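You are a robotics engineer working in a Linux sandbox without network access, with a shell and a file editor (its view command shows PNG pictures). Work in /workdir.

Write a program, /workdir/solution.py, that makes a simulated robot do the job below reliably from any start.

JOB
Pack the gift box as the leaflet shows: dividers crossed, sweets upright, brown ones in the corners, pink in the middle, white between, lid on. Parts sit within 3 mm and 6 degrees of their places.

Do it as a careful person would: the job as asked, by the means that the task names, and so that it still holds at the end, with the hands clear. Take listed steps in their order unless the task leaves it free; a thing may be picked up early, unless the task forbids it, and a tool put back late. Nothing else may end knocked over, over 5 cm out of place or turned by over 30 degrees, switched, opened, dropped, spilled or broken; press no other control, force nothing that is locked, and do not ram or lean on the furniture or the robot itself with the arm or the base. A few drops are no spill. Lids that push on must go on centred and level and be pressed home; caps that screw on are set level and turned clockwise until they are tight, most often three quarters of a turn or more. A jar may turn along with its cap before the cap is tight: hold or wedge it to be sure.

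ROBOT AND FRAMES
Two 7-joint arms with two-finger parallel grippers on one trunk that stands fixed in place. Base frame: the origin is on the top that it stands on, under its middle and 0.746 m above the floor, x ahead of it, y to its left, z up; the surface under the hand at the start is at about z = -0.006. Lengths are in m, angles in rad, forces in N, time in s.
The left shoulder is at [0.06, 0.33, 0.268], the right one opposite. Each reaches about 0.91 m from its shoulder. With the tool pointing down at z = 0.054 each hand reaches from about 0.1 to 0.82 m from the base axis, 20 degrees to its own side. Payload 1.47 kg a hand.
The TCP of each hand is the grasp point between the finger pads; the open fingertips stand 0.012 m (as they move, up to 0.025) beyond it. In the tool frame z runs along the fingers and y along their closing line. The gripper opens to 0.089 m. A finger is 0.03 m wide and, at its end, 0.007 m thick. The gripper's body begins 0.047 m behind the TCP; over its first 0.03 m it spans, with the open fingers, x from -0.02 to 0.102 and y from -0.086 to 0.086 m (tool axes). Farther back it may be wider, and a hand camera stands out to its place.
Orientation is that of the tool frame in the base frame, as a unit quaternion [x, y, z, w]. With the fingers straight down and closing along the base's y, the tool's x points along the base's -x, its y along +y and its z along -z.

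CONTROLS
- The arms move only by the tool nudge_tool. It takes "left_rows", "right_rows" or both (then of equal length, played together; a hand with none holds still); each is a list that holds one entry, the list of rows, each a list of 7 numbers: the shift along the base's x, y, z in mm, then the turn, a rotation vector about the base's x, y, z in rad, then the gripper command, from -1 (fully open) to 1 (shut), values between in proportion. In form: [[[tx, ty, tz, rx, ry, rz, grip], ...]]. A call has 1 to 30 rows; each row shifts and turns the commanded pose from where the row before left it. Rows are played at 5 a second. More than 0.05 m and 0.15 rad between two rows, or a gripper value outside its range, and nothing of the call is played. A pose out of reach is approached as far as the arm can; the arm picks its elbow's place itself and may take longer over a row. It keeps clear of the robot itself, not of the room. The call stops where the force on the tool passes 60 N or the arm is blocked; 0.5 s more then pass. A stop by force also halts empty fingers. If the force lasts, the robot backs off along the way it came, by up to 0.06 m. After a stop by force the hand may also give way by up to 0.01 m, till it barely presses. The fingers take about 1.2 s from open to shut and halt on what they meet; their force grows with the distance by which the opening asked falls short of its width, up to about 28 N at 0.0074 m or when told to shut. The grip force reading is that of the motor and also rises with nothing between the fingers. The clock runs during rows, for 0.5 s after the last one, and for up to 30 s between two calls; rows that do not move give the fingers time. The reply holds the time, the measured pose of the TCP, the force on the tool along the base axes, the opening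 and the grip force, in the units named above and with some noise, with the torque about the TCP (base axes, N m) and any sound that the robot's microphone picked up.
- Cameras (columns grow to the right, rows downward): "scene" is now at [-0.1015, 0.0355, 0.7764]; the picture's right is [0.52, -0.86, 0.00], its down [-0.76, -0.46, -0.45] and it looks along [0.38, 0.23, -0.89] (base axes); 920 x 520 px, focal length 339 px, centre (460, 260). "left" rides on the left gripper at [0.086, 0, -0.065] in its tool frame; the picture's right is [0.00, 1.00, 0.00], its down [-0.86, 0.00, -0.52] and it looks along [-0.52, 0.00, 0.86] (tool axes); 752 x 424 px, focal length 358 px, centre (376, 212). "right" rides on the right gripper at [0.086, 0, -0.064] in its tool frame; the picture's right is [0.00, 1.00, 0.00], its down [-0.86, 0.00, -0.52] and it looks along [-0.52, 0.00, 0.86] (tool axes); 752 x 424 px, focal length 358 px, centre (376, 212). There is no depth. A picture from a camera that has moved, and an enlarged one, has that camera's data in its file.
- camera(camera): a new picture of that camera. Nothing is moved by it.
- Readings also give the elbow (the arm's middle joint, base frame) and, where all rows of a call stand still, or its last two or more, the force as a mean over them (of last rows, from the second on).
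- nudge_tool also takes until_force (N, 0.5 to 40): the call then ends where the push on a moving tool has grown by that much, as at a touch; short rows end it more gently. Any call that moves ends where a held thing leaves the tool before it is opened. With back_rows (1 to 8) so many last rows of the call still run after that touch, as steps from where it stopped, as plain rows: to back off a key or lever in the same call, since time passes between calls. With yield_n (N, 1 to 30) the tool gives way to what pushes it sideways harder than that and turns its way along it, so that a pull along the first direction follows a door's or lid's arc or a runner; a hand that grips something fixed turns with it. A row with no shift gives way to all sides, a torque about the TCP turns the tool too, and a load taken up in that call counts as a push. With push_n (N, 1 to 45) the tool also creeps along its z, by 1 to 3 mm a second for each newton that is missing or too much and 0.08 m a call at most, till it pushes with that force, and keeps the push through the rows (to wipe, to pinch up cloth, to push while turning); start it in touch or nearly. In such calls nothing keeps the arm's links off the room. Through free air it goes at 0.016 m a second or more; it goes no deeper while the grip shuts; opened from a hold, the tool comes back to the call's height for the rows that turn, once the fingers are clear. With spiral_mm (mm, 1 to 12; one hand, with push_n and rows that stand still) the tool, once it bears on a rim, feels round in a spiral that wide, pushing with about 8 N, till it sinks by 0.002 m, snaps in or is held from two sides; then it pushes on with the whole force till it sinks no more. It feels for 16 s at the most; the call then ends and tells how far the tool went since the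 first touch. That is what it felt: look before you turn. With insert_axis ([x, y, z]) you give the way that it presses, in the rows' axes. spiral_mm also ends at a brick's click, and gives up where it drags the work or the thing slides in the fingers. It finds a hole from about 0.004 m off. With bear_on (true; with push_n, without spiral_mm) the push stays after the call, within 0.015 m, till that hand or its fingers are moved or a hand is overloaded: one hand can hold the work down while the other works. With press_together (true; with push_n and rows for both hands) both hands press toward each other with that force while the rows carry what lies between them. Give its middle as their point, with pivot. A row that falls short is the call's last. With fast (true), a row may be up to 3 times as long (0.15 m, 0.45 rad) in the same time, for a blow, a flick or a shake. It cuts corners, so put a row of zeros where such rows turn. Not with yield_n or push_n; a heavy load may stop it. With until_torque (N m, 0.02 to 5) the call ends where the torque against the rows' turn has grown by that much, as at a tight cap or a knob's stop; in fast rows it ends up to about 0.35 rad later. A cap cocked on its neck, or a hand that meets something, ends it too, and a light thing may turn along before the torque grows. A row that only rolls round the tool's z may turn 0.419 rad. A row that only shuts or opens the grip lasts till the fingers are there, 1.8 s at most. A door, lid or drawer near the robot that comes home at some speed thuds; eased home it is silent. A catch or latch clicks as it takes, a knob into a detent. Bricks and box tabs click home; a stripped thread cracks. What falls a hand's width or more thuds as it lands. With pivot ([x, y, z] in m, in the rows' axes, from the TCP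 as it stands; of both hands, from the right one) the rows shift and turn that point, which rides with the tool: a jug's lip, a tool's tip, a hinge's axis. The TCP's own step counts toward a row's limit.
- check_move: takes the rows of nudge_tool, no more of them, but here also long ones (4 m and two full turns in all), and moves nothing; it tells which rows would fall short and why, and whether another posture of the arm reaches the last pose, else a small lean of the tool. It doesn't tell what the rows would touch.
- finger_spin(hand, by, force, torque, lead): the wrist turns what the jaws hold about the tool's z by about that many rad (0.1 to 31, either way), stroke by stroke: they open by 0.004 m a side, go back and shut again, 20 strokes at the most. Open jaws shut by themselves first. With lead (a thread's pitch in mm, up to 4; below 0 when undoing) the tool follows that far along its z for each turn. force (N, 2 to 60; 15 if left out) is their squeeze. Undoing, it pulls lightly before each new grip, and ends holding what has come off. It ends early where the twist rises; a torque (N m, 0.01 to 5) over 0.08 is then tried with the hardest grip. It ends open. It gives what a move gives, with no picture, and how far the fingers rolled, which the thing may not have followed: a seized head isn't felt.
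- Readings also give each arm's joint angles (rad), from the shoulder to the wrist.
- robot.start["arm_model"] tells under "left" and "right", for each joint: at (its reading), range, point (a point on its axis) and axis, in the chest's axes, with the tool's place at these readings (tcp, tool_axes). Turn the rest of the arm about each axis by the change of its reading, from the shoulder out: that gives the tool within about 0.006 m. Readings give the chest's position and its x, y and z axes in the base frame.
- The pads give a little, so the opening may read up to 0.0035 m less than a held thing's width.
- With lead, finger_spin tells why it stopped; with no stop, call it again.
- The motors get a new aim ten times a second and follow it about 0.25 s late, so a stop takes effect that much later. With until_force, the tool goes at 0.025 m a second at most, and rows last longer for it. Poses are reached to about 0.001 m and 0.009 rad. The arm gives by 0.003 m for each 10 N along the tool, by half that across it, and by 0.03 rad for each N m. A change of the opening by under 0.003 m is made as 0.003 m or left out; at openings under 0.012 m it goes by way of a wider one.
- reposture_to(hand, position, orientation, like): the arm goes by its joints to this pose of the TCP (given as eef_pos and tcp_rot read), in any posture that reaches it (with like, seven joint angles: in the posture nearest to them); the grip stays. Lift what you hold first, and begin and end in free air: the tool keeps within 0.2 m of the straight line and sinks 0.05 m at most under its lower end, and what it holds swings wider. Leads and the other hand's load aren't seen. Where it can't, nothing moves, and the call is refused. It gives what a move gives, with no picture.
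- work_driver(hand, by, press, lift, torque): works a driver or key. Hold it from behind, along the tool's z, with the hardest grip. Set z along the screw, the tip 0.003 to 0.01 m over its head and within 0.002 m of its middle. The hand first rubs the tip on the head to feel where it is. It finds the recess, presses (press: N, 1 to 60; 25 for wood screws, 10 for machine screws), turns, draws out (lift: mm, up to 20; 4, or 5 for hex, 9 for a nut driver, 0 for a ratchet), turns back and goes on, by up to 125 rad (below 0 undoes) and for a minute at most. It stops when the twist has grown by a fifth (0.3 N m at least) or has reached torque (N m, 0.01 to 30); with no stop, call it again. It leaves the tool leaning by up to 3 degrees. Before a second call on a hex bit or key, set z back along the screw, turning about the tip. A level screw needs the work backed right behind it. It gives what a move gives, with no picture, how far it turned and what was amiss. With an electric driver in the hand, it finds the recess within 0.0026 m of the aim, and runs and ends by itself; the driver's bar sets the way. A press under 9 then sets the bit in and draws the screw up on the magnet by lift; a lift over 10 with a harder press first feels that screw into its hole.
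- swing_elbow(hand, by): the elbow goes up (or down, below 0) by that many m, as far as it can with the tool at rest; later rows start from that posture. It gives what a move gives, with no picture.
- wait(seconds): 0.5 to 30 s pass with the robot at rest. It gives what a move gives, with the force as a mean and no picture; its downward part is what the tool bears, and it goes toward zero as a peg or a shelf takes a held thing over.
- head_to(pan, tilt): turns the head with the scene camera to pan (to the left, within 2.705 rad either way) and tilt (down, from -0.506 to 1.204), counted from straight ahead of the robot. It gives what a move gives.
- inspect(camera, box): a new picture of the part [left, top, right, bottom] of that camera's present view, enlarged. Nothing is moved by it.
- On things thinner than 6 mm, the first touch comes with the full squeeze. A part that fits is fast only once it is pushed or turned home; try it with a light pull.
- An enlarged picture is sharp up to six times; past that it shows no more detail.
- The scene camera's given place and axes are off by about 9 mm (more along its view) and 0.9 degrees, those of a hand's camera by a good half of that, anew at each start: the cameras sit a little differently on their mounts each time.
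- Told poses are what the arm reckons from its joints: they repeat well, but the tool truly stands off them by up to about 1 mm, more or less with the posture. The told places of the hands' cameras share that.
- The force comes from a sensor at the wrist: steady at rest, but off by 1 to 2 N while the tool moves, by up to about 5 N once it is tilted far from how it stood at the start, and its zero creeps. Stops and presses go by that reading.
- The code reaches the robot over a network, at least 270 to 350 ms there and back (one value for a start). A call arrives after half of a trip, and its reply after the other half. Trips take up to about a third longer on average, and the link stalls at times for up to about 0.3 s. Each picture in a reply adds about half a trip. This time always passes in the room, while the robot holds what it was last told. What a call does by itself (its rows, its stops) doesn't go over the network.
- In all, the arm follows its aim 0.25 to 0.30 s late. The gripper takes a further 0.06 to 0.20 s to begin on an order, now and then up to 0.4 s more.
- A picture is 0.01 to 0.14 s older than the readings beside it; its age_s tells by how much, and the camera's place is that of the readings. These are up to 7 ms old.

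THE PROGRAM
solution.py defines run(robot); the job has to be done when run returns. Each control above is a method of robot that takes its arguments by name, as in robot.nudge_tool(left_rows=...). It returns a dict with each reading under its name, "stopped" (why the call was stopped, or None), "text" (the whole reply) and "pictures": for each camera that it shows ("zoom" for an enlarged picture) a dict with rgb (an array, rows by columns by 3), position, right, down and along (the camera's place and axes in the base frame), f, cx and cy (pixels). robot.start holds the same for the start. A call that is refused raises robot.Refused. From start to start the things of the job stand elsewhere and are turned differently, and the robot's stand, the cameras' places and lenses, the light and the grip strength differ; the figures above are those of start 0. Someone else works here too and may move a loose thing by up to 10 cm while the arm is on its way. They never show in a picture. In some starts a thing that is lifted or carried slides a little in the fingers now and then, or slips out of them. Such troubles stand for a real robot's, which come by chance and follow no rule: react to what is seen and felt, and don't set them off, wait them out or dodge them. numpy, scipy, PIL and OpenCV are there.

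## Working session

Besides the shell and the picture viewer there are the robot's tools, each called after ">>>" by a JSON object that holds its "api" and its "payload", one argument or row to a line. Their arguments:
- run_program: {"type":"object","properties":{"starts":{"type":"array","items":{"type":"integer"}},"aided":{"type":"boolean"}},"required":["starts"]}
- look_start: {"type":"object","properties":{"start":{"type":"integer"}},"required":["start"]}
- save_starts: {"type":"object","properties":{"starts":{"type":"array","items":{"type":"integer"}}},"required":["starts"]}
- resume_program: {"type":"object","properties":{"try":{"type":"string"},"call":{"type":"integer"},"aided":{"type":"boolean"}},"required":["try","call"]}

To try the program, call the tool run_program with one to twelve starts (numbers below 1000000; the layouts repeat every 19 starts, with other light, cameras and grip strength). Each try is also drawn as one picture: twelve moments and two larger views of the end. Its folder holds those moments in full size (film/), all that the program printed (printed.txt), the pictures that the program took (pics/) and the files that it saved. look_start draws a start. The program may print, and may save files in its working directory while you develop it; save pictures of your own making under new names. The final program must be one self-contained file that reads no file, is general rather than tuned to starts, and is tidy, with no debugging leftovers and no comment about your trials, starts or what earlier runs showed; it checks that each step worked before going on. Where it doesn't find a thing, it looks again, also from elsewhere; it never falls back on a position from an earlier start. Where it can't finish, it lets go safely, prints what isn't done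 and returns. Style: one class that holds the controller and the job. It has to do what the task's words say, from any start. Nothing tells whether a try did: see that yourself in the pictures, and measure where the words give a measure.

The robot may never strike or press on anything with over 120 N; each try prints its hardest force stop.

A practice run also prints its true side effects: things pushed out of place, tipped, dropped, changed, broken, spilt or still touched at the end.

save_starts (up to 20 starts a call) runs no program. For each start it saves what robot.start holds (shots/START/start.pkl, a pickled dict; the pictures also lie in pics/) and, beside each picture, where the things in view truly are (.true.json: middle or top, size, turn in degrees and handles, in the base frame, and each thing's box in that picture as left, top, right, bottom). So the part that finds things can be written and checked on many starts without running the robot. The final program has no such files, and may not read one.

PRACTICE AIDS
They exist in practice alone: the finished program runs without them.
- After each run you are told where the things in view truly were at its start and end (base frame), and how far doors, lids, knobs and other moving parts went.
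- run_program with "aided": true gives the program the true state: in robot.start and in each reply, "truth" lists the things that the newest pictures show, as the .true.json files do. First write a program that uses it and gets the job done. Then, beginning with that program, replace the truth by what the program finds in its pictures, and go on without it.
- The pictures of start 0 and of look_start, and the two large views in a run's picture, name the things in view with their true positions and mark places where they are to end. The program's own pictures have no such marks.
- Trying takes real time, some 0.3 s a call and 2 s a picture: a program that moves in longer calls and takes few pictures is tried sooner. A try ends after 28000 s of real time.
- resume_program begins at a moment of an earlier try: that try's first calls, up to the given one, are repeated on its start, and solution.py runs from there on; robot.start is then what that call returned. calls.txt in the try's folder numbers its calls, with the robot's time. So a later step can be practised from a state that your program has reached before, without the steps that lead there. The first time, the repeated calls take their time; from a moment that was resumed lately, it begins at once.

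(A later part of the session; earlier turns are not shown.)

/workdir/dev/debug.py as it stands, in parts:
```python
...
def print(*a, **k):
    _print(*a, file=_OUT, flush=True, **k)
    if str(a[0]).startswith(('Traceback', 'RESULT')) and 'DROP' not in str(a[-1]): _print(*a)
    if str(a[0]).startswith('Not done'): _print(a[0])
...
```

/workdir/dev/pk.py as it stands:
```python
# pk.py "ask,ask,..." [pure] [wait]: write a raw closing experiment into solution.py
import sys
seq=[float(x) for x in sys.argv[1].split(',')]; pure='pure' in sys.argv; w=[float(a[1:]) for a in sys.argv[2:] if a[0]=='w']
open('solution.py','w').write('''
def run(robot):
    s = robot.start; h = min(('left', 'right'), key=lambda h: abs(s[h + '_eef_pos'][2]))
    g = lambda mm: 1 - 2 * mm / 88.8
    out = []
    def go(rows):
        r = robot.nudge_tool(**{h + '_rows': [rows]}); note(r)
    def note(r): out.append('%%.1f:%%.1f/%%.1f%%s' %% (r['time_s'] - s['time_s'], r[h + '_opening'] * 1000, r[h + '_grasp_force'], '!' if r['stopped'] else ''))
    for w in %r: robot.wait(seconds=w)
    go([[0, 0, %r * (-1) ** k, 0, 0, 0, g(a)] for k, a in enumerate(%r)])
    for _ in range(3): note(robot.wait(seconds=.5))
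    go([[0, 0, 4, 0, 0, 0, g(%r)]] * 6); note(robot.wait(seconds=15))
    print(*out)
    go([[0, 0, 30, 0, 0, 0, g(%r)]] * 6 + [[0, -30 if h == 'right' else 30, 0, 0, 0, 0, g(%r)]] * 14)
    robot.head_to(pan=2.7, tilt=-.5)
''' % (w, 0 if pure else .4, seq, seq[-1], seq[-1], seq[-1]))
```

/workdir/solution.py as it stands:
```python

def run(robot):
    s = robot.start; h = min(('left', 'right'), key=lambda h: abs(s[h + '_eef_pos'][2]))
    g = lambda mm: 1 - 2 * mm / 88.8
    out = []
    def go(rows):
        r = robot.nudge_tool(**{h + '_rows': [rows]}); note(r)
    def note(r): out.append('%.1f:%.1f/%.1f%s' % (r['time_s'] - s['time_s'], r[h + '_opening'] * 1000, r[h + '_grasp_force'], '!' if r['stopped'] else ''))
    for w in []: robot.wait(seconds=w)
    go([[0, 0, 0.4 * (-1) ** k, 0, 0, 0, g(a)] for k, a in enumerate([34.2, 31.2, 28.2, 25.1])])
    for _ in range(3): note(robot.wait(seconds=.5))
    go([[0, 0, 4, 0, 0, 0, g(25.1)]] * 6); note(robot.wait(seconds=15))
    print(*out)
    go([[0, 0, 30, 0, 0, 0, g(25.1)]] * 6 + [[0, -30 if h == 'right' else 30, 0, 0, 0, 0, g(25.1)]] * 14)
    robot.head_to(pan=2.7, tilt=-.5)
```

>>> {"api": "resume_program", "payload": {
  "try": "089_start318",
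  "call": 199
}}

```text
start 318: the program ran to its end; ended at 464 s after 8 calls; force stops 0; side effects: sweet strawberry1 is still touched; picture: runs/096_start318/film.png
truly, at the start (base frame, m): 
truly, at the end (base frame, m): gift box middle [0.341, -0.009, 0.013], turned -95.0 degrees; chocolate sweet middle [0.333, -0.181, 0.012], turned -97.0 degrees; coconut sweet middle [0.308, -0.24, 0.012], turned -50.0 degrees; coconut sweet middle [0.392, -0.206, 0.012], turned 44.0 degrees; coconut sweet middle [0.367, -0.265, 0.012], turned 91.0 degrees; strawberry sweet middle [0.34, -0.744, 0.215], turned 138.0 degrees; gift box lid middle [0.302, 0.385, 0.013], turned 142.0 degrees; spiked wheel middle [0.24, -0.994, 0.0], turned -27.0 degrees
2.6:27.2/5.2 3.9:27.2/5.2 5.2:27.2/5.3 6.5:27.2/4.5 8.6:27.2/4.4 24.3:27.2/4.7
```

>>> {"api": "resume_program", "payload": {
  "try": "063_start33",
  "call": 32
}}

```text
start 33: the program ran to its end; ended at 103 s after 8 calls; force stops 0; side effects: sweet strawberry1 broken; sweet strawberry1 is still touched; picture: runs/097_start33/film.png
truly, at the start (base frame, m): 
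truly, at the end (base frame, m): strawberry sweet middle [0.343, -0.744, 0.216], turned 138.0 degrees; spiked wheel middle [0.24, -0.994, 0.0], turned -27.0 degrees
3.2:27.5/6.0! 4.5:25.9/2.0 5.9:25.9/2.4 7.3:25.9/1.7 9.3:25.9/1.8 25.1:25.9/1.8
```

>>> {"api": "resume_program", "payload": {
  "try": "095_start408",
  "call": 238
}}

```text
start 408: the program ran to its end; ended at 511 s after 8 calls; force stops 0; side effects: sweet strawberry1 broken; sweet strawberry1 is still touched; picture: runs/098_start408/film.png
truly, at the start (base frame, m): 
truly, at the end (base frame, m): gift box middle [0.303, 0.02, 0.013], turned -73.0 degrees; gold divider middle [0.28, 0.013, 0.008], turned -73.0 degrees; gold divider middle [0.326, 0.027, 0.008], turned -73.0 degrees; gold divider middle [0.296, 0.043, 0.008], turned -163.0 degrees; gold divider middle [0.31, -0.002, 0.008], turned -163.0 degrees; chocolate sweet middle [0.245, -0.144, 0.013], turned 133.0 degrees; chocolate sweet middle [0.232, -0.207, 0.013], turned 180.0 degrees; chocolate sweet middle [0.218, -0.269, 0.013], turned -133.0 degrees; chocolate sweet middle [0.308, -0.157, 0.013], turned -86.0 degrees; coconut sweet middle [0.294, -0.22, 0.013], turned -39.0 degrees; coconut sweet middle [0.281, -0.283, 0.013], turned 8.0 degrees; coconut sweet middle [0.37, -0.171, 0.013], turned 55.0 degrees; coconut sweet middle [0.357, -0.233, 0.013], turned 102.0 degrees; strawberry sweet middle [0.344, -0.716, 0.217], turned 149.0 degrees; gift box lid middle [0.352, 0.472, 0.014], turned -59.0 degrees
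3.0:25.9/0.0 4.3:25.9/2.0 5.6:25.9/1.4 7.0:25.9/1.6 9.1:25.9/2.0 25.0:25.9/1.9
```

```bash
cd /workdir; python dev/pk.py 25.2 pure
```

```text
(no output)
```

>>> {"api": "resume_program", "payload": {
  "try": "095_start408",
  "call": 238
}}

```text
start 408: the program ran to its end; ended at 510 s after 8 calls; force stops 0; side effects: sweet strawberry1 broken; sweet strawberry1 is still touched; picture: runs/099_start408/film.png
truly, at the start (base frame, m): 
truly, at the end (base frame, m): chocolate sweet middle [0.245, -0.144, 0.013], turned 133.0 degrees; chocolate sweet middle [0.232, -0.207, 0.013], turned 180.0 degrees; chocolate sweet middle [0.218, -0.269, 0.013], turned -133.0 degrees; coconut sweet middle [0.294, -0.22, 0.013], turned -39.0 degrees; coconut sweet middle [0.281, -0.283, 0.013], turned 8.0 degrees; coconut sweet middle [0.357, -0.233, 0.013], turned 102.0 degrees; strawberry sweet middle [0.343, -0.716, 0.216], turned 149.0 degrees; birthday candle middle [0.336, 1.008, 0.038], turned -91.0 degrees
2.0:26.7/9.3 3.3:27.3/4.7 4.7:27.3/4.7 6.0:27.3/5.2 8.1:27.3/4.8 23.9:27.3/5.6
```

```bash
cd /workdir && for r in 017 021 022 023 024; do echo "== $r"; d=$(ls -d runs/${r}_* | head -1); awk '/^def _main/{s=""} {s=s"\n"$0} END{print s}' $d/solution.py | tail -n 12 | cut -c1-200; for d in $(ls -d runs/${r}_* | head -4); do echo ${d#runs/} $(grep RESULT $d/debug.txt | grep -v trouble | cut -c7-330 | head -2); done; done
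```

```text
== 017
            j.move(h, raised(g, .03) + pose_of(y=.03)); j.move(h, raised(g, .03)); out.append(rd())
            if k == 0: j.look(h)
            j.move(h, raised(g, .001), stride=.006, rest=2)
            j.set_jaw(h, .044); out.append('|')
        print('T', args, ' '.join(out))
    j.rise(h); j.park(h); j.robot.head_to(pan=2.7, tilt=-.5)
SETS = [(15, 28.7), (15, 28), (15, 27.3)]
def take(j, h, at, rd, tips, ask):
    j.jaw[h] = ask / 1000
    j.settle(h, at(25))
    j.move(h, raised(j.aim[h], (tips - 25) / 1000), stride=.001, rest=2)
    return [rd() + 'z%.1f' % j.readings[h + '_ft_force'][2]]
017_start13
017_start22
017_start28
017_start3
== 021
    print('T', k, ' '.join(out[:3]), '...', ' '.join(out[-4:]))
    j.set_jaw(h, .044); j.rise(h); j.park(h); j.robot.head_to(pan=2.7, tilt=-.5)
MODES = 'w' + 'oota' * 7
def take(j, h, at, mode, k):
    if mode == 'w':
        j.jaw[h] = .0293; j.settle(h, at(23)); g = raised(j.aim[h], -.0085)
        rows = j.rows(h, j.aim[h], g, .0015); j.jaw[h] = .026; rows[-1][6] = j.grip_command(h)
        j.play(h, rows, rest=3); j.aim[h] = g; return
    if mode == 'a': j.rise(h)
    j.move(h, at(14.5, (-1) ** k * 2 * (mode == 'o')), stride=.015, rest=2)
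    if mode == 't': j.robot.wait(seconds=20)
    j.set_jaw(h, .0265)
021_start22
021_start3
021_start33
021_start37
== 022
    print('T', k, ' '.join(out[:3]), '...', ' '.join(out[-4:]))
    j.set_jaw(h, .044); j.rise(h); j.park(h); j.robot.head_to(pan=2.7, tilt=-.5)
MODES = 's' * 50
def take(j, h, at, mode, k):
    j.move(h, at(14.5), stride=.015, rest=2)
    wide = 44 + (k % 25) * 1.2
    j.set_jaw(h, wide / 1000)
    j.jaw[h] = .026
    j.play(h, [[0, 0, .02 * (-1) ** k, 0, 0, 0.001 * (-1) ** k, j.grip_command(h)]], rest=0)
    a = j.opening(h) * 1000, j.readings[h + '_grasp_force'], j.readings['time_s']
    j.play(h, [], rest=1)
    print('S %.1f %.1f/%.1f > %.1f/%.1f' % (wide, *a[:2], j.opening(h) * 1000, j.readings[h + '_grasp_force']))
022_start22
022_start37
022_start41
022_start66
== 023
        if j.readings['stopped']: out.append('KICK ' + rd()); break
        give(j, h, at); j.set_jaw(h, .044)
        p[:2] = _fit([j.look(h)], SWEETS[KIND], p, [.005, .005, 0, 0, 0, 0], .004)[0][:2]
    print('T', k, ' '.join(out))
    j.set_jaw(h, .044); j.rise(h); j.park(h); j.robot.head_to(pan=2.7, tilt=-.5)
MODES = 'aaaabbbbcccccccccccc'
def take(j, h, at, mode, k):
    j.jaw[h] = .035
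    j.move(h, at(13.3), stride=.015, rest=2)
    j.jaw[h] = dict(a=.0265, b=.0275, c=.0285)[mode]
    j.move(h, at(19.3), stride=.001, rest=2)
def give(j, h, at): j.move(h, at(16), stride=.002, rest=1)
023_start22
023_start3
023_start33
023_start37
== 024
VARIANTS = [(9, 44, 28.5), (9, 44, 26.5), (4, 44, 27.5), (9, 70, 27.5), (18, 44, 26), (14.5, 44, 29.6)]
V = []
def take(j, h, at, mode, k):
    while not V:
        for n in range(99):
            try: os.mkdir('/tmp/var/%s_%d' % (j.robot.start['pictures']['scene']['f'], n)); V.append(VARIANTS[n]); print('T', V); break
            except FileExistsError: pass
    tips, wide, ask = V[0]
    j.jaw[h] = wide / 1000
    j.move(h, at(tips), stride=.015, rest=3)
    j.set_jaw(h, ask / 1000)
def give(j, h, at): pass
024_start33
024_start47
```

```bash
cd /workdir && for d in runs/022_*; do echo ${d#runs/}; grep '^S ' $d/debug.txt | sort -k2 -n -r | awk '{printf "%s:%s>%s  ", $2,$3,$5}' | cut -c1-1500; echo; done; for d in runs/021_* runs/017_*; do echo ${d#runs/} $(grep '^T ' $d/debug.txt | cut -c1-150 | head -1); done
```

```text
022_start22
72.8:28.3/6.1>28.3/5.6  72.8:28.3/4.6>28.3/4.0  71.6:28.3/5.8>28.3/5.5  71.6:27.9/5.5>27.9/5.3  70.4:28.3/5.4>28.3/6.2  70.4:28.3/5.1>28.3/4.9  69.2:28.3/6.4>28.3/6.0  69.2:27.9/6.2>28.3/5.4  68.0:28.3/5.7>28.3/5.7  68.0:28.3/4.3>28.3/4.4  66.8:28.3/6.3>28.3/6.6  66.8:28.3/5.8>28.3/6.4  65.6:28.3/5.9>28.3/5.3  65.6:28.3/5.1>28.3/5.7  64.4:28.3/5.8>28.3/5.2  64.4:28.3/5.6>28.3/5.7  63.2:30.0/10.3>28.3/5.9  63.2:28.3/5.8>28.3/5.7  62.0:28.3/6.0>28.3/5.7  62.0:28.3/5.3>28.3/5.4  60.8:28.3/6.2>28.3/5.4  60.8:28.3/5.3>28.3/5.9  59.6:28.3/5.6>28.3/5.3  59.6:28.3/5.5>28.3/5.7  58.4:28.3/7.0>28.3/5.6  58.4:28.3/5.8>28.3/5.6  57.2:28.3/6.0>28.3/6.0  57.2:28.3/5.2>28.3/5.4  56.0:28.3/5.3>28.3/5.2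  56.0:27.9/5.1>27.9/5.5  54.8:28.3/5.5>28.3/5.6  54.8:27.9/4.7>27.9/4.8  53.6:28.3/5.5>28.3/5.8  53.6:28.3/5.2>28.3/5.8  52.4:28.9/7.5>28.3/5.3  52.4:28.3/5.6>28.3/5.8  51.2:28.3/5.5>28.3/5.4  51.2:28.3/5.0>28.3/5.4  50.0:28.3/5.2>28.3/5.2  50.0:28.3/5.0>28.3/6.2  48.8:28.3/5.9>28.3/4.7  48.8:28.3/5.1>28.3/5.3  47.6:28.3/5.9>28.3/5.7  47.6:28.3/5.8>28.3/6.2  46.4:28.3/5.7>28.3/5.5  46.4:28.3/5.4>28.3/5.7  45.2:28.3/5.8>28.3/5.3  45.2:28.3/5.0>28.3/4.9  44.0:28.3/6.5>28.3/6.1  44.0:28.3/6.3>28.3/5.1  

022_start37
72.8:26.7/3.2>26.4/2.2  71.6:26.4/3.0>26.4/2.2  70.4:26.4/3.1>26.4/1.6  69.2:26.7/2.6>26.4/1.5  68.0:26.1/4.2>26.1/3.3  66.8:26.4/2.5>26.4/2.5  65.6:26.7/3.3>26.4/2.6  64.4:26.7/5.1>26.4/3.1  63.2:26.7/4.3>26.4/2.9  62.0:26.4/4.4>26.4/3.6  60.8:26.7/2.7>26.7/2.9  59.6:26.7/2.9>26.7/2.5  58.4:26.7/2.7>26.7/3.0  57.2:26.7/3.3>26.7/2.8  56.0:26.7/3.1>26.7/2.7  54.8:26.7/2.6>26.7/2.7  53.6:26.7/2.6>26.7/2.3  52.4:26.7/2.1>26.7/3.1  51.2:27.1/2.4>27.1/3.5  50.0:27.1/2.4>27.1/2.6  48.8:27.1/3.1>27.1/2.6  47.6:26.7/2.6>27.1/2.4  46.4:26.7/2.6>26.7/2.3  45.2:27.1/4.0>27.1/3.4  44.0:27.7/3.6>27.7/3.1  44.0:26.4/0.0>26.7/2.0  

022_start41
66.8:27.8/2.5>34.0/0.7  65.6:27.4/3.0>27.4/3.0  64.4:27.4/3.0>27.4/3.4  63.2:29.2/7.7>27.4/2.1  62.0:27.4/3.7>27.4/3.0  60.8:27.4/2.9>27.4/2.8  59.6:27.4/3.4>27.8/2.9  58.4:27.4/3.1>27.4/3.2  57.2:27.4/3.3>27.4/2.9  56.0:27.4/3.5>27.4/3.1  54.8:27.4/2.3>27.8/2.7  53.6:27.4/2.5>27.8/2.3  52.4:27.4/2.6>27.4/2.3  51.2:27.4/2.8>27.4/2.8  50.0:27.4/2.9>27.4/2.5  48.8:27.4/2.7>27.8/2.9  47.6:27.8/2.9>27.8/2.8  46.4:27.8/2.5>27.8/2.7  45.2:27.8/2.9>27.8/3.1  44.0:27.8/3.6>27.8/3.1  

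022_start66
72.8:27.5/4.0>27.5/3.9  72.8:27.5/3.3>27.5/3.8  71.6:27.5/5.0>27.5/4.5  71.6:27.5/4.6>27.5/3.9  70.4:31.2/1.3>27.5/4.4  70.4:27.5/4.7>27.5/4.3  69.2:27.2/8.4>27.5/5.4  69.2:27.2/6.0>27.5/3.5  68.0:27.5/5.3>27.5/5.4  68.0:27.5/4.9>27.5/4.4  66.8:28.8/5.8>27.2/3.9  66.8:28.0/4.5>28.0/3.9  65.6:27.5/8.4>27.5/5.5  65.6:27.5/6.9>27.2/5.6  64.4:28.0/7.5>27.5/6.4  64.4:27.5/7.1>27.5/4.0  63.2:28.0/6.2>27.5/5.4  63.2:27.5/4.6>27.5/4.5  62.0:27.5/7.8>27.5/6.4  62.0:27.5/6.8>27.5/5.4  60.8:27.5/7.8>27.5/6.8  60.8:27.5/3.0>27.5/3.8  59.6:27.5/7.2>27.5/6.4  59.6:27.5/5.8>27.5/4.9  58.4:28.8/6.8>27.5/5.8  58.4:27.5/5.0>27.5/5.1  57.2:27.5/7.2>27.5/6.9  57.2:27.5/4.3>28.0/3.8  56.0:27.5/6.8>27.5/5.7  56.0:27.5/6.1>27.5/5.7  54.8:27.5/7.0>27.5/7.1  54.8:27.5/4.0>27.5/4.5  53.6:27.5/7.9>27.5/5.7  53.6:27.5/6.4>27.5/6.0  52.4:28.0/6.8>28.0/6.7  52.4:27.5/3.8>27.5/3.8  51.2:28.0/6.9>28.0/6.7  51.2:27.2/7.2>27.5/5.3  50.0:28.0/6.5>28.0/6.6  50.0:27.5/4.9>27.5/4.4  48.8:28.0/6.6>28.0/6.4  48.8:28.0/4.3>28.0/4.5  47.6:28.0/6.0>28.0/6.0  47.6:27.5/6.1>27.5/6.3  46.4:28.0/5.5>28.0/5.7  46.4:27.5/5.3>27.5/4.5  45.2:28.0/5.5>28.0/4.7  45.2:28.0/4.0>28.0/4.0  44.0:28.0/7.1>28.0/7.0  44.0:27.5/5.1>27.5/5.7  

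021_start22 T 28 w27.9/4.2 o29.3/5.6 o28.9/4.2 ... o27.9/4.4 o28.3/3.9 t28.3/5.6 a28.3/5.5
021_start3 T 28 w27.3/2.8 o27.9/4.8 o28.5/5.3 ... o27.6/4.2 o27.6/2.1 t27.9/3.9 a27.6/3.3
021_start33 T 0 w26.2/0.1! KICK 26.2/0.1! ... w26.2/0.1! KICK 26.2/0.1!
021_start37 T 11 w27.1/3.0 o26.7/4.1 o27.1/1.0 ... o27.1/2.7 o26.7/2.1 t30.0/0.8! KICK 30.0/0.8!
021_start41 T 28 w27.4/2.6 o28.5/3.3 o27.8/3.9 ... o28.1/2.6 o28.1/2.7 t28.1/2.4 a28.5/3.2
021_start47 T 0 w32.8/0.8! KICK 32.8/0.8! ... w32.8/0.8! KICK 32.8/0.8!
021_start60 T 17 w27.3/2.8 o27.9/4.3 o27.9/3.4 ... t27.9/3.6 a27.9/3.3 o26.7/1.2 KICK 32.5/0.9!
021_start79 T 26 w27.7/3.1 o28.5/4.7 o28.5/2.8 ... a28.5/4.4 o28.1/3.2 o23.9/19.2 KICK 25.8/0.1!
017_start13 T (15, 28.7) 29.7/1.1z1.6 ^29.2/1.0 29.2/0.7 | 29.7/1.8z5.6 ^28.8/1.4 28.8/1.7 | 28.3/14.5z2.3 ^28.3/0.3 28.3/0.1 | 29.7/1.5z2.4 ^29.2/0.7 29.2/0.4 |
017_start22 T (15, 28.7) 29.6/0.7z1.4 ^29.6/1.1 29.6/1.1 | 29.3/1.3z1.8 ^29.3/1.5 29.3/1.8 | 29.3/0.6z1.0 ^28.9/0.1 28.9/0.0 | 29.3/1.4z-0.1 ^29.3/1.4 29.3/1.2 |
017_start28 T (15, 28.7) 29.5/1.1z4.3 ^29.5/0.6 29.5/0.7 | 29.1/1.8z5.6 ^29.1/1.9 29.1/0.9 | 29.5/1.8z2.7 ^29.5/0.6 29.5/1.3 | 29.1/1.8z4.8 ^28.8/1.5 28.8/0.4 |
017_start3 T (15, 28.7) 30.0/3.2z-0.3 ^29.7/1.0 29.7/1.6 | 29.7/2.2z5.7 ^28.8/1.0 28.8/1.1 | 24.3/10.5z0.5 ^28.5/0.2 28.5/0.1 | 28.5/0.1z-0.5 ^28.5/0.1 28.5/0.1
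017_start33 T (15, 28.7) 29.1/0.8z0.8 ^29.1/1.0 29.1/0.7 | 28.8/1.2z1.3 ^28.8/1.7 28.8/1.3 | 29.1/1.0z1.7 ^29.1/1.1 29.1/0.8 | 29.1/0.8z1.2 ^29.1/0.5 29.1/0.5 |
017_start37 T (15, 28.7) 29.0/0.0z1.3 ^29.0/0.4 29.0/1.0 | 29.0/2.1z3.0 ^28.4/0.4 28.4/0.2 | 29.0/1.5z2.4 ^28.7/0.0 28.7/0.8 | 29.0/0.8z2.6 ^28.7/0.8 28.7/0.6 |
017_start41 T (15, 28.7) 29.2/0.5z0.9 ^29.2/0.6 29.2/0.6 | 29.6/1.0z0.9 ^29.2/0.3 29.2/0.5 | 28.5/0.7z1.0 ^28.9/0.1 28.9/1.0 | 28.9/0.2z0.3 ^28.9/0.5 29.2/0.9 |
017_start47 T (15, 28.7) 29.6/1.1z3.2 ^29.3/0.7 29.3/0.7 | 38.7/0.1z-0.2 ^28.9/1.0 28.9/0.8 | 29.6/0.9z3.9 ^28.9/0.4 28.9/0.4 | 29.3/0.6z1.0 ^29.3/0.7 29.3/0.9 |
017_start9 T (15, 28.7) 29.6/1.5z4.7 ^29.3/0.5 29.3/0.8 | 28.7/0.9z7.2 ^28.7/1.3 28.7/1.0 | 29.6/1.1z4.5 ^29.3/0.8 29.3/1.1 | 28.7/1.6z3.2 ^28.7/1.2 28.7/1.1 |
```

```bash
cd /workdir && cat > dev/pk.py <<'EOF'
# pk.py "ask[:dz],ask[:dz]/next call/..." : write a raw closing experiment into solution.py
import sys
calls=[[[float(x) for x in (t+':0').split(':')[:2]] for t in c.split(',')] for c in sys.argv[1].split('/')]
open('solution.py','w').write('''
def run(robot):
    s = robot.start; h = min(('left', 'right'), key=lambda h: abs(s[h + '_eef_pos'][2]))
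    g = lambda mm: 1 - 2 * mm / 88.8
    out = []; C = %r; last = C[-1][-1][0]
    def go(rows):
        r = robot.nudge_tool(**{h + '_rows': [rows]}); note(r)
    def note(r): out.append('%%.1f:%%.1f/%%.1f%%s' %% (r['time_s'] - s['time_s'], r[h + '_opening'] * 1000, r[h + '_grasp_force'], '!' if r['stopped'] else ''))
    for c in C: go([[0, 0, dz, 0, 0, 0, g(a)] for a, dz in c])
    note(robot.wait(seconds=1))
    go([[0, 0, 4, 0, 0, 0, g(last)]] * 6); note(robot.wait(seconds=15))
    print(*out)
    go([[0, 0, 30, 0, 0, 0, g(last)]] * 6 + [[-10, -30 if h == 'right' else 30, 0, 0, 0, 0, g(last)]] * 14)
    robot.head_to(pan=2.7, tilt=-.5)
''' % (calls,))
EOF
python dev/pk.py 28.8
```

```text
(no output)
```

>>> {"api": "resume_program", "payload": {
  "try": "095_start408",
  "call": 238
}}

```text
start 408: the program ran to its end; ended at 507 s after 6 calls; force stops 0; side effects: sweet strawberry1 is still touched; picture: runs/100_start408/film.png
truly, at the start (base frame, m): 
truly, at the end (base frame, m): chocolate sweet middle [0.218, -0.269, 0.013], turned -133.0 degrees; strawberry sweet middle [0.204, -0.716, 0.217], turned 149.0 degrees; birthday candle middle [0.336, 1.008, 0.038], turned -91.0 degrees
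1.6:30.0/3.4 3.5:30.0/3.2 5.6:30.0/3.1 21.5:30.0/3.0
```

>>> {"api": "resume_program", "payload": {
  "try": "063_start33",
  "call": 32
}}

```text
start 33: the program ran to its end; ended at 99 s after 6 calls; force stops 0; side effects: sweet strawberry1 is still touched; picture: runs/101_start33/film.png
truly, at the start (base frame, m): 
truly, at the end (base frame, m): strawberry sweet middle [0.202, -0.744, 0.216], turned 138.0 degrees; spiked wheel middle [0.24, -0.994, 0.0], turned -27.0 degrees; birthday candle middle [0.4, 0.969, 0.038], turned -95.0 degrees
1.8:28.8/1.3 3.6:28.8/1.9 5.7:28.8/2.2 21.6:28.8/1.3
```

```bash
cd /workdir && python dev/pk.py 33/44/25.2
```

```text
(no output)
```

>>> {"api": "resume_program", "payload": {
  "try": "095_start408",
  "call": 238
}}

```text
start 408: the program ran to its end; ended at 509 s after 8 calls; force stops 0; side effects: sweet strawberry1 broken; sweet strawberry1 is still touched; picture: runs/102_start408/film.png
truly, at the start (base frame, m): 
truly, at the end (base frame, m): chocolate sweet middle [0.218, -0.269, 0.013], turned -133.0 degrees; strawberry sweet middle [0.203, -0.716, 0.196], turned 149.0 degrees; birthday candle middle [0.336, 1.008, 0.038], turned -91.0 degrees
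1.2:33.2/0.0 2.7:44.3/0.0 4.8:26.5/7.9 6.7:25.7/1.2 7.6:25.7/0.8! 23.4:25.7/1.6
```

>>> {"api": "resume_program", "payload": {
  "try": "063_start33",
  "call": 32
}}

```text
start 33: the program ran to its end; ended at 102 s after 8 calls; force stops 0; side effects: sweet strawberry1 is still touched; picture: runs/103_start33/film.png
truly, at the start (base frame, m): 
truly, at the end (base frame, m): strawberry sweet middle [0.203, -0.744, 0.216], turned 138.0 degrees; spiked wheel middle [0.24, -0.994, 0.0], turned -27.0 degrees; birthday candle middle [0.4, 0.969, 0.038], turned -95.0 degrees
1.6:32.6/0.1 2.8:44.2/0.0 4.3:27.2/4.0 6.1:27.2/3.7 8.2:27.2/4.0 24.0:27.2/3.7
```

```bash
cd /workdir; for r in 015; do d=$(ls -d runs/${r}_* | head -1); tail -n 22 $d/solution.py | cut -c1-200; for d in runs/${r}_*; do echo ${d#runs/}; grep '^T ' $d/debug.txt | grep -v 'white\|brown' | cut -c1-260 | head -4; done; done; for d in runs/024_* runs/02[5-9]_* runs/03[0-9]_*; do echo ${d#runs/} $(cat $d/debug.txt $d/printed.txt 2>/dev/null| grep '^T ' | sort -u | cut -c1-130 | head -2); done
```

```text
    j.find_box(); h = 'right'; KIND = 'pink'
    j.calibrate(h) or j.calibrate(h)
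    s = j.find_sweet(KIND); s[3] = -.3
    plan = SimpleNamespace(hand=h, thing=s, grip=pose_of(z=.016 - FOOT_BELOW))
    def loc(v, near):
        f = j.loose_sweets(v, (*near[:2], .055), KIND)
        return pose_of(*min(f, key=lambda p: apart(p, near))[:3], near[3]) if f else None
    for tips, ask in ((.009, 30), (.009, 29.5), (.009, 29)):
        out = []
        for k in range(4):
            j.jaw[h] = .044; plan.thing[3] -= .13
            if not j.home_in(plan, loc): break
            j.settle(h, joined(plan.thing, pose_of(z=tips - FOOT_BELOW)))
            rd = lambda: '%.1f/%.1f%s' % (j.opening(h) * 1000, j.readings[h + '_grasp_force'], '!' if j.readings['stopped'] else '')
            j.set_jaw(h, .034); j.set_jaw(h, ask / 1000); out.append(rd())
            g = j.aim[h].copy()
            j.move(h, raised(g, .03), stride=.006); out.append(rd())
            j.move(h, raised(g, .03) + pose_of(y=.03)); j.move(h, raised(g, .03)); out.append(rd())
            j.move(h, raised(g, .001), stride=.006, rest=2)
            j.set_jaw(h, .044); out.append('|')
        print('T', tips, ask, ' '.join(out))
    j.rise(h); j.park(h); j.robot.head_to(pan=2.7, tilt=-.5)
015_start13
T 0.009 30 30.8/1.2 30.8/1.0 30.8/0.8 | 30.4/2.7 30.4/2.5 30.4/3.0 | 31.3/1.8 31.3/1.5 31.3/1.8 | 31.3/1.6 31.3/2.0 31.3/2.4 |
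T 0.009 29.5 30.8/1.5 30.4/1.5 30.4/1.0 | 30.8/2.7 30.8/2.4 30.8/2.5 | 30.8/2.7 30.8/2.8 30.8/2.6 | 30.8/2.1 30.8/2.4 30.8/1.5 |
T 0.009 29 34.0/0.9! 29.2/0.5 29.2/0.2 | 29.7/0.7 29.7/0.7 29.7/0.7 | 29.7/0.4! 29.7/1.0 29.7/0.3 | 29.7/0.2 29.7/0.1 29.7/0.1 |
015_start18
T 0.009 30 30.2/0.9 30.2/1.1 30.2/0.5 | 32.8/0.9! 29.9/0.1 29.9/0.0 | 29.9/0.1 29.9/0.1 29.9/0.1 | 29.9/0.1 29.9/0.0 29.9/0.1 |
T 0.009 29.5 29.9/0.0 29.9/0.1 29.9/0.0 | 29.9/0.2 29.9/0.1 29.9/0.0 | 29.9/0.1 29.9/0.1 29.9/0.0 | 29.9/0.6 29.9/0.0 29.9/0.5 |
T 0.009 29 29.2/0.6 29.2/0.7 29.2/1.2 | 29.2/0.0! 29.2/0.2 29.2/0.2 |
015_start20
T 0.009 30 31.6/2.8 31.6/2.7 31.6/2.8 | 31.6/2.0 31.6/2.5 31.6/2.3 | 30.8/1.6 30.8/0.9 30.8/1.5 | 31.2/3.2 31.2/2.7 31.2/2.7 |
T 0.009 29.5 31.2/4.0 31.2/3.3 31.2/3.6 | 31.2/4.6 31.2/4.2 31.2/4.5 | 30.4/2.0 30.4/2.6 30.4/2.8 | 31.2/3.0 31.2/3.2 31.2/3.3 |
T 0.009 29 31.2/5.2 31.2/5.3 31.2/5.4 | 31.2/4.3 31.2/3.8 31.2/4.1 | 30.4/2.9! 30.4/2.5 30.4/2.8 | 30.8/5.2 30.8/5.4 30.8/4.9 |
015_start22
T 0.009 30 30.8/1.5 30.8/1.6 30.8/1.5 | 30.4/0.2! 30.4/0.0 30.4/0.1 | 30.4/0.0 30.4/0.0 30.4/0.1 | 30.4/0.1 30.4/0.1 30.4/0.1 |
T 0.009 29.5 29.6/0.1 29.6/0.0 29.6/0.0 | 29.6/0.0 29.6/0.0 29.6/0.0 | 29.6/0.0 29.6/0.0 29.6/0.0 | 29.6/0.1 29.6/0.1 29.6/0.1 |
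T 0.009 29 28.9/0.1! 28.9/0.1 28.9/0.0 | 28.9/0.5 28.9/0.4 28.9/0.1 | 29.3/0.0 29.3/0.0 29.3/0.1 | 29.3/0.1 29.3/0.3 29.3/0.1 |
015_start28
T 0.009 30 31.3/2.0 31.3/1.9 31.3/2.0 | 31.6/3.0 31.6/3.5 31.6/3.0 | 31.3/2.6 31.3/2.5 31.3/2.3 | 30.7/2.1 30.7/2.0 30.7/2.0 |
T 0.009 29.5 31.3/3.3 31.3/2.8 31.3/2.7 | 31.3/3.2 31.3/3.0 31.3/2.9 | 31.3/2.6 31.3/2.8 31.3/2.8 | 30.4/1.5 30.4/1.6 30.4/2.4 |
T 0.009 29 31.3/3.0 31.3/2.8 31.3/3.1 | 31.3/3.9 31.3/2.9 31.3/3.4 | 30.7/3.8 30.7/4.3 30.7/4.0 | 30.4/2.3 30.4/2.1 30.4/2.2 |
015_start3
T 0.009 30 30.9/1.4 30.9/1.4 30.9/1.1 | 30.9/1.9 30.9/1.5 30.9/2.3 | 30.3/0.1! 29.7/0.1 29.7/0.1 | 29.7/0.0 29.7/0.0 29.7/0.0 |
T 0.009 29.5 29.7/0.0 29.7/0.2 29.7/0.0 | 29.7/0.0 29.7/0.2 29.7/0.1 | 29.7/0.1 29.7/0.0 29.7/0.0 | 30.0/0.3 30.0/0.1 30.0/0.1 |
T 0.009 29 29.7/0.9 29.7/1.2 29.7/1.2 | 29.1/2.4 29.1/2.4 29.1/1.9 | 29.7/1.6 29.7/0.9 29.7/1.2 | 29.7/2.8 29.7/2.7 29.7/2.3 |
015_start32
T 0.009 30 30.8/1.5 30.8/1.1 30.8/0.8 | 30.8/3.7 30.8/4.0 30.8/4.3 | 31.5/2.4 31.5/2.7 31.5/2.4 | 31.5/2.4 31.5/1.5 31.5/2.0 |
T 0.009 29.5 31.1/0.7! 30.4/1.6 30.4/1.4 | 30.8/2.7 30.8/2.7 30.8/2.4 | 31.1/2.7 31.1/2.7 31.1/2.7 | 31.1/2.2 31.1/2.7 31.1/2.6 |
T 0.009 29 33.6/1.1! 30.1/1.4 30.1/1.5 | 30.8/2.7 30.8/3.1 30.8/3.0 | 30.8/2.9 30.8/2.6 30.8/2.8 | 30.8/2.7 30.8/3.0 30.8/2.1 |
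015_start33
T 0.009 30 30.4/0.6 30.4/0.3 30.4/0.0 | 29.4/0.1! 29.4/0.2 29.4/0.1 | 29.4/0.0 29.4/0.2 29.4/0.0 | 29.4/0.1 29.4/0.0 29.4/0.1 |
T 0.009 29.5 29.4/0.1 29.4/0.1 29.4/0.2 | 29.4/0.0 29.4/0.0 29.4/0.0 | 30.1/0.4 30.1/0.6 30.1/0.2 | 30.1/0.3 30.1/0.8 30.1/0.9 |
T 0.009 29 29.1/1.0 29.1/0.3 29.1/0.6 | 28.8/1.8 28.5/1.6 28.5/1.7 | 29.1/0.1! 29.1/0.0 29.1/0.0 |
015_start37
T 0.009 30 30.4/0.8 30.0/0.3 30.4/0.5 | 39.3/0.3! 30.4/0.1! 30.4/0.1 | 30.4/0.0 30.4/0.0 30.4/0.0 | 30.4/0.1 30.4/0.0 30.4/0.1 |
T 0.009 29.5 29.7/0.0 29.7/0.1 29.7/0.1 | 29.7/0.0 29.7/0.0 29.7/0.1 | 29.7/0.3 29.7/0.1 29.7/0.5 | 29.7/0.1 29.7/0.4 30.0/0.0 |
T 0.009 29 29.0/0.6 29.0/0.6 29.0/0.6 | 29.0/0.4 29.0/0.9 29.0/0.2 | 29.7/0.4 29.7/0.8 29.7/1.1 | 29.0/2.2 29.0/1.8 29.0/1.7 |
015_start41
T 0.009 30 30.3/0.8 30.3/0.9 30.3/0.2 | 30.0/0.0! 30.0/0.0 30.0/0.1 | 30.0/0.1 30.0/0.1 30.0/0.1 | 30.0/0.1 30.0/0.1 30.0/0.0 |
T 0.009 29.5 29.2/0.2 29.2/0.0 29.2/0.1 | 29.2/0.1 29.2/0.0 29.2/0.0 | 29.2/0.1 29.2/0.1 29.2/0.1 | 29.2/0.2 29.2/0.3 29.2/0.1 |
T 0.009 29 30.0/2.0! 29.2/0.6 29.2/0.4 | 29.6/0.4 29.6/0.3 29.6/0.4 | 38.1/0.5! 29.2/0.2 29.2/0.9 |
015_start47
T 0.009 30 30.8/1.1 30.8/1.2 30.8/0.8 | 30.0/0.0! 30.0/0.1 30.0/0.0 | 30.0/0.0 30.0/0.2 30.0/0.1 | 30.0/0.0 30.0/0.0 30.0/0.1 |
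T 0.009 29.5 30.0/0.0 30.0/0.1 30.0/0.0 | 30.0/0.1 30.0/0.0 30.0/0.1 | 30.0/0.0 30.0/0.1 30.0/0.0 | 30.0/0.0 30.0/0.1 30.0/0.1 |
T 0.009 29 29.6/0.9 29.3/0.8 29.3/1.1 | 29.3/3.0 29.3/2.8 29.3/2.8 | 37.6/1.0! 28.9/0.2 28.9/0.1 |
015_start9
T 0.009 30 31.3/2.3 31.3/2.1 31.3/1.6 | 31.3/3.2 31.3/2.4 31.3/2.5 | 30.7/2.6 30.7/2.5 30.7/2.8 | 30.7/0.0! 29.9/0.1 29.9/0.0 |
T 0.009 29.5 29.9/0.8 29.9/0.9 29.9/0.9 | 30.4/0.8 30.4/0.9 30.4/1.1 | 30.4/0.4 30.4/0.4 30.4/0.4 | 29.6/0.7 29.6/1.0 29.6/1.3 |
T 0.009 29 29.9/0.8! 29.6/1.1 29.6/1.5 | 29.3/0.5! 29.3/1.1 29.3/0.9 | 29.6/0.8 29.6/0.6 29.6/0.3 | 29.3/0.1 29.3/0.2 29.3/0.3 |
024_start33 T 2 a29.1/3.3 a29.1/1.5 a28.8/0.1! KICK 28.8/0.1! T [(9, 44, 28.5)]
024_start47 T 0 a35.2/0.5! KICK 35.2/0.5! T [(9, 44, 28.5)]
025_start33
026_start33
027_start33
028_start33
029_start33
030_start33
031_start33
032_start33
033_start33
034_start33
035_start33
036_start33
037_start33
038_start33
039_start33
```

```bash
cd /workdir && python - <<'EOF'
s=open('dev/pk.py').read()
s=s.replace("    for c in C: go(","    Y = %r\n    if Y: go([[0, 0, 0, 0, 0, Y / 57.3 / 8, g(44)]] * 8)\n    for c in C: go(").replace("% (calls,))","% (calls, float(sys.argv[2]) if sys.argv[2:] else 0))")
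open('dev/pk.py','w').write(s)
EOF
python dev/pk.py 25.2 15
```

```text
(no output)
```

>>> {"api": "resume_program", "payload": {
  "try": "095_start408",
  "call": 238
}}

```text
start 408: the program ran to its end; ended at 511 s after 7 calls; force stops 0; side effects: sweet strawberry1 is still touched; picture: runs/104_start408/film.png
truly, at the start (base frame, m): 
truly, at the end (base frame, m): coconut sweet middle [0.281, -0.283, 0.013], turned 8.0 degrees; strawberry sweet middle [0.205, -0.715, 0.217], turned 150.0 degrees; birthday candle middle [0.336, 1.008, 0.038], turned -91.0 degrees
2.4:44.3/0.0 4.6:26.5/4.4 6.4:26.7/4.2 8.5:26.7/4.9 24.4:26.7/4.7
```

```bash
cd /workdir && python dev/pk.py 25.2 30
```

```text
(no output)
```

>>> {"api": "resume_program", "payload": {
  "try": "095_start408",
  "call": 238
}}

```text
start 408: the program ran to its end; ended at 510 s after 7 calls; force stops 0; side effects: sweet strawberry1 is still touched; picture: runs/105_start408/film.png
truly, at the start (base frame, m): 
truly, at the end (base frame, m): chocolate sweet middle [0.218, -0.269, 0.013], turned -133.0 degrees; strawberry sweet middle [0.204, -0.716, 0.216], turned 149.0 degrees; birthday candle middle [0.336, 1.008, 0.038], turned -91.0 degrees
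2.4:44.3/0.0 4.6:27.5/6.4 6.4:27.5/6.3 8.5:27.5/6.2 24.4:27.5/6.0
```

```bash
cd /workdir && python dev/pk.py 25.2 45
```

```text
(no output)
```

>>> {"api": "resume_program", "payload": {
  "try": "095_start408",
  "call": 238
}}

```text
start 408: the program ran to its end; ended at 510 s after 7 calls; force stops 0; side effects: sweet strawberry1 is still touched; picture: runs/106_start408/film.png
truly, at the start (base frame, m): 
truly, at the end (base frame, m): coconut sweet middle [0.294, -0.22, 0.013], turned -39.0 degrees; coconut sweet middle [0.281, -0.283, 0.013], turned 8.0 degrees; coconut sweet middle [0.357, -0.233, 0.013], turned 102.0 degrees; strawberry sweet middle [0.204, -0.716, 0.217], turned 149.0 degrees; birthday candle middle [0.336, 1.008, 0.038], turned -91.0 degrees
2.4:44.3/0.0 4.7:27.3/7.3 6.6:26.7/5.7 8.7:26.7/5.7 24.6:26.7/5.7
```

```bash
cd /workdir && python dev/pk.py 25.2 -22
```

```text
(no output)
```

>>> {"api": "resume_program", "payload": {
  "try": "095_start408",
  "call": 238
}}

```text
start 408: the program ran to its end; ended at 510 s after 7 calls; force stops 0; side effects: sweet strawberry1 is still touched; picture: runs/107_start408/film.png
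truly, at the start (base frame, m): 
truly, at the end (base frame, m): gift box middle [0.303, 0.02, 0.013], turned -73.0 degrees; chocolate sweet middle [0.245, -0.144, 0.013], turned 133.0 degrees; chocolate sweet middle [0.232, -0.207, 0.013], turned 180.0 degrees; chocolate sweet middle [0.218, -0.269, 0.013], turned -133.0 degrees; chocolate sweet middle [0.308, -0.157, 0.013], turned -86.0 degrees; coconut sweet middle [0.294, -0.22, 0.013], turned -39.0 degrees; coconut sweet middle [0.281, -0.283, 0.013], turned 8.0 degrees; coconut sweet middle [0.357, -0.233, 0.013], turned 102.0 degrees; strawberry sweet middle [0.203, -0.716, 0.217], turned 149.0 degrees; spiked wheel middle [0.309, -0.961, 0.0], turned -23.0 degrees; birthday candle middle [0.336, 1.008, 0.038], turned -91.0 degrees
2.4:44.3/0.0 4.6:27.3/7.6 6.4:27.3/5.2 8.5:27.3/5.2 24.4:27.3/5.0
```

```bash
cd /workdir && python dev/pk.py 25.2 0.3
```

```text
(no output)
```

>>> {"api": "resume_program", "payload": {
  "try": "095_start408",
  "call": 238
}}

```text
start 408: the program ran to its end; ended at 510 s after 7 calls; force stops 0; side effects: sweet strawberry1 broken; sweet strawberry1 is still touched; picture: runs/108_start408/film.png
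truly, at the start (base frame, m): 
truly, at the end (base frame, m): chocolate sweet middle [0.218, -0.269, 0.013], turned -133.0 degrees; strawberry sweet middle [0.204, -0.716, 0.216], turned 149.0 degrees; birthday candle middle [0.336, 1.008, 0.038], turned -91.0 degrees
2.4:44.3/0.0 4.6:26.7/5.1 6.4:27.3/4.8 8.5:27.3/5.0 24.4:27.3/5.0
```

```bash
cd /workdir && python dev/pk.py 25.2 4
```

```text
(no output)
```

>>> {"api": "resume_program", "payload": {
  "try": "095_start408",
  "call": 238
}}

```text
start 408: the program ran to its end; ended at 510 s after 7 calls; force stops 0; side effects: sweet strawberry1 is still touched; picture: runs/109_start408/film.png
truly, at the start (base frame, m): 
truly, at the end (base frame, m): chocolate sweet middle [0.218, -0.269, 0.013], turned -133.0 degrees; strawberry sweet middle [0.204, -0.716, 0.217], turned 149.0 degrees; birthday candle middle [0.336, 1.008, 0.038], turned -91.0 degrees
2.4:44.3/0.0 4.6:28.1/6.6 6.4:28.1/6.1 8.5:28.1/6.3 24.4:28.1/6.3
```

```bash
cd /workdir; python - <<'EOF'
import glob,json,cv2,numpy as np
fs=sorted(glob.glob('runs/089_start318/pics/*.png'),key=lambda f:int(f.split('/')[-1].split('_')[0])); fs=[f for f in fs if '/000_' not in f]
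ims=[cv2.resize(cv2.imread(fs[i])[170:380,270:480],None,fx=2,fy=2,interpolation=cv2.INTER_CUBIC) for i in (36,42)]
ims.append(cv2.resize(cv2.imread(fs[38])[130:235,325:430],None,fx=4,fy=4,interpolation=cv2.INTER_CUBIC))
cv2.imwrite('pics/m.png',np.hstack(ims))
EOF
```

```text
(no output)
```

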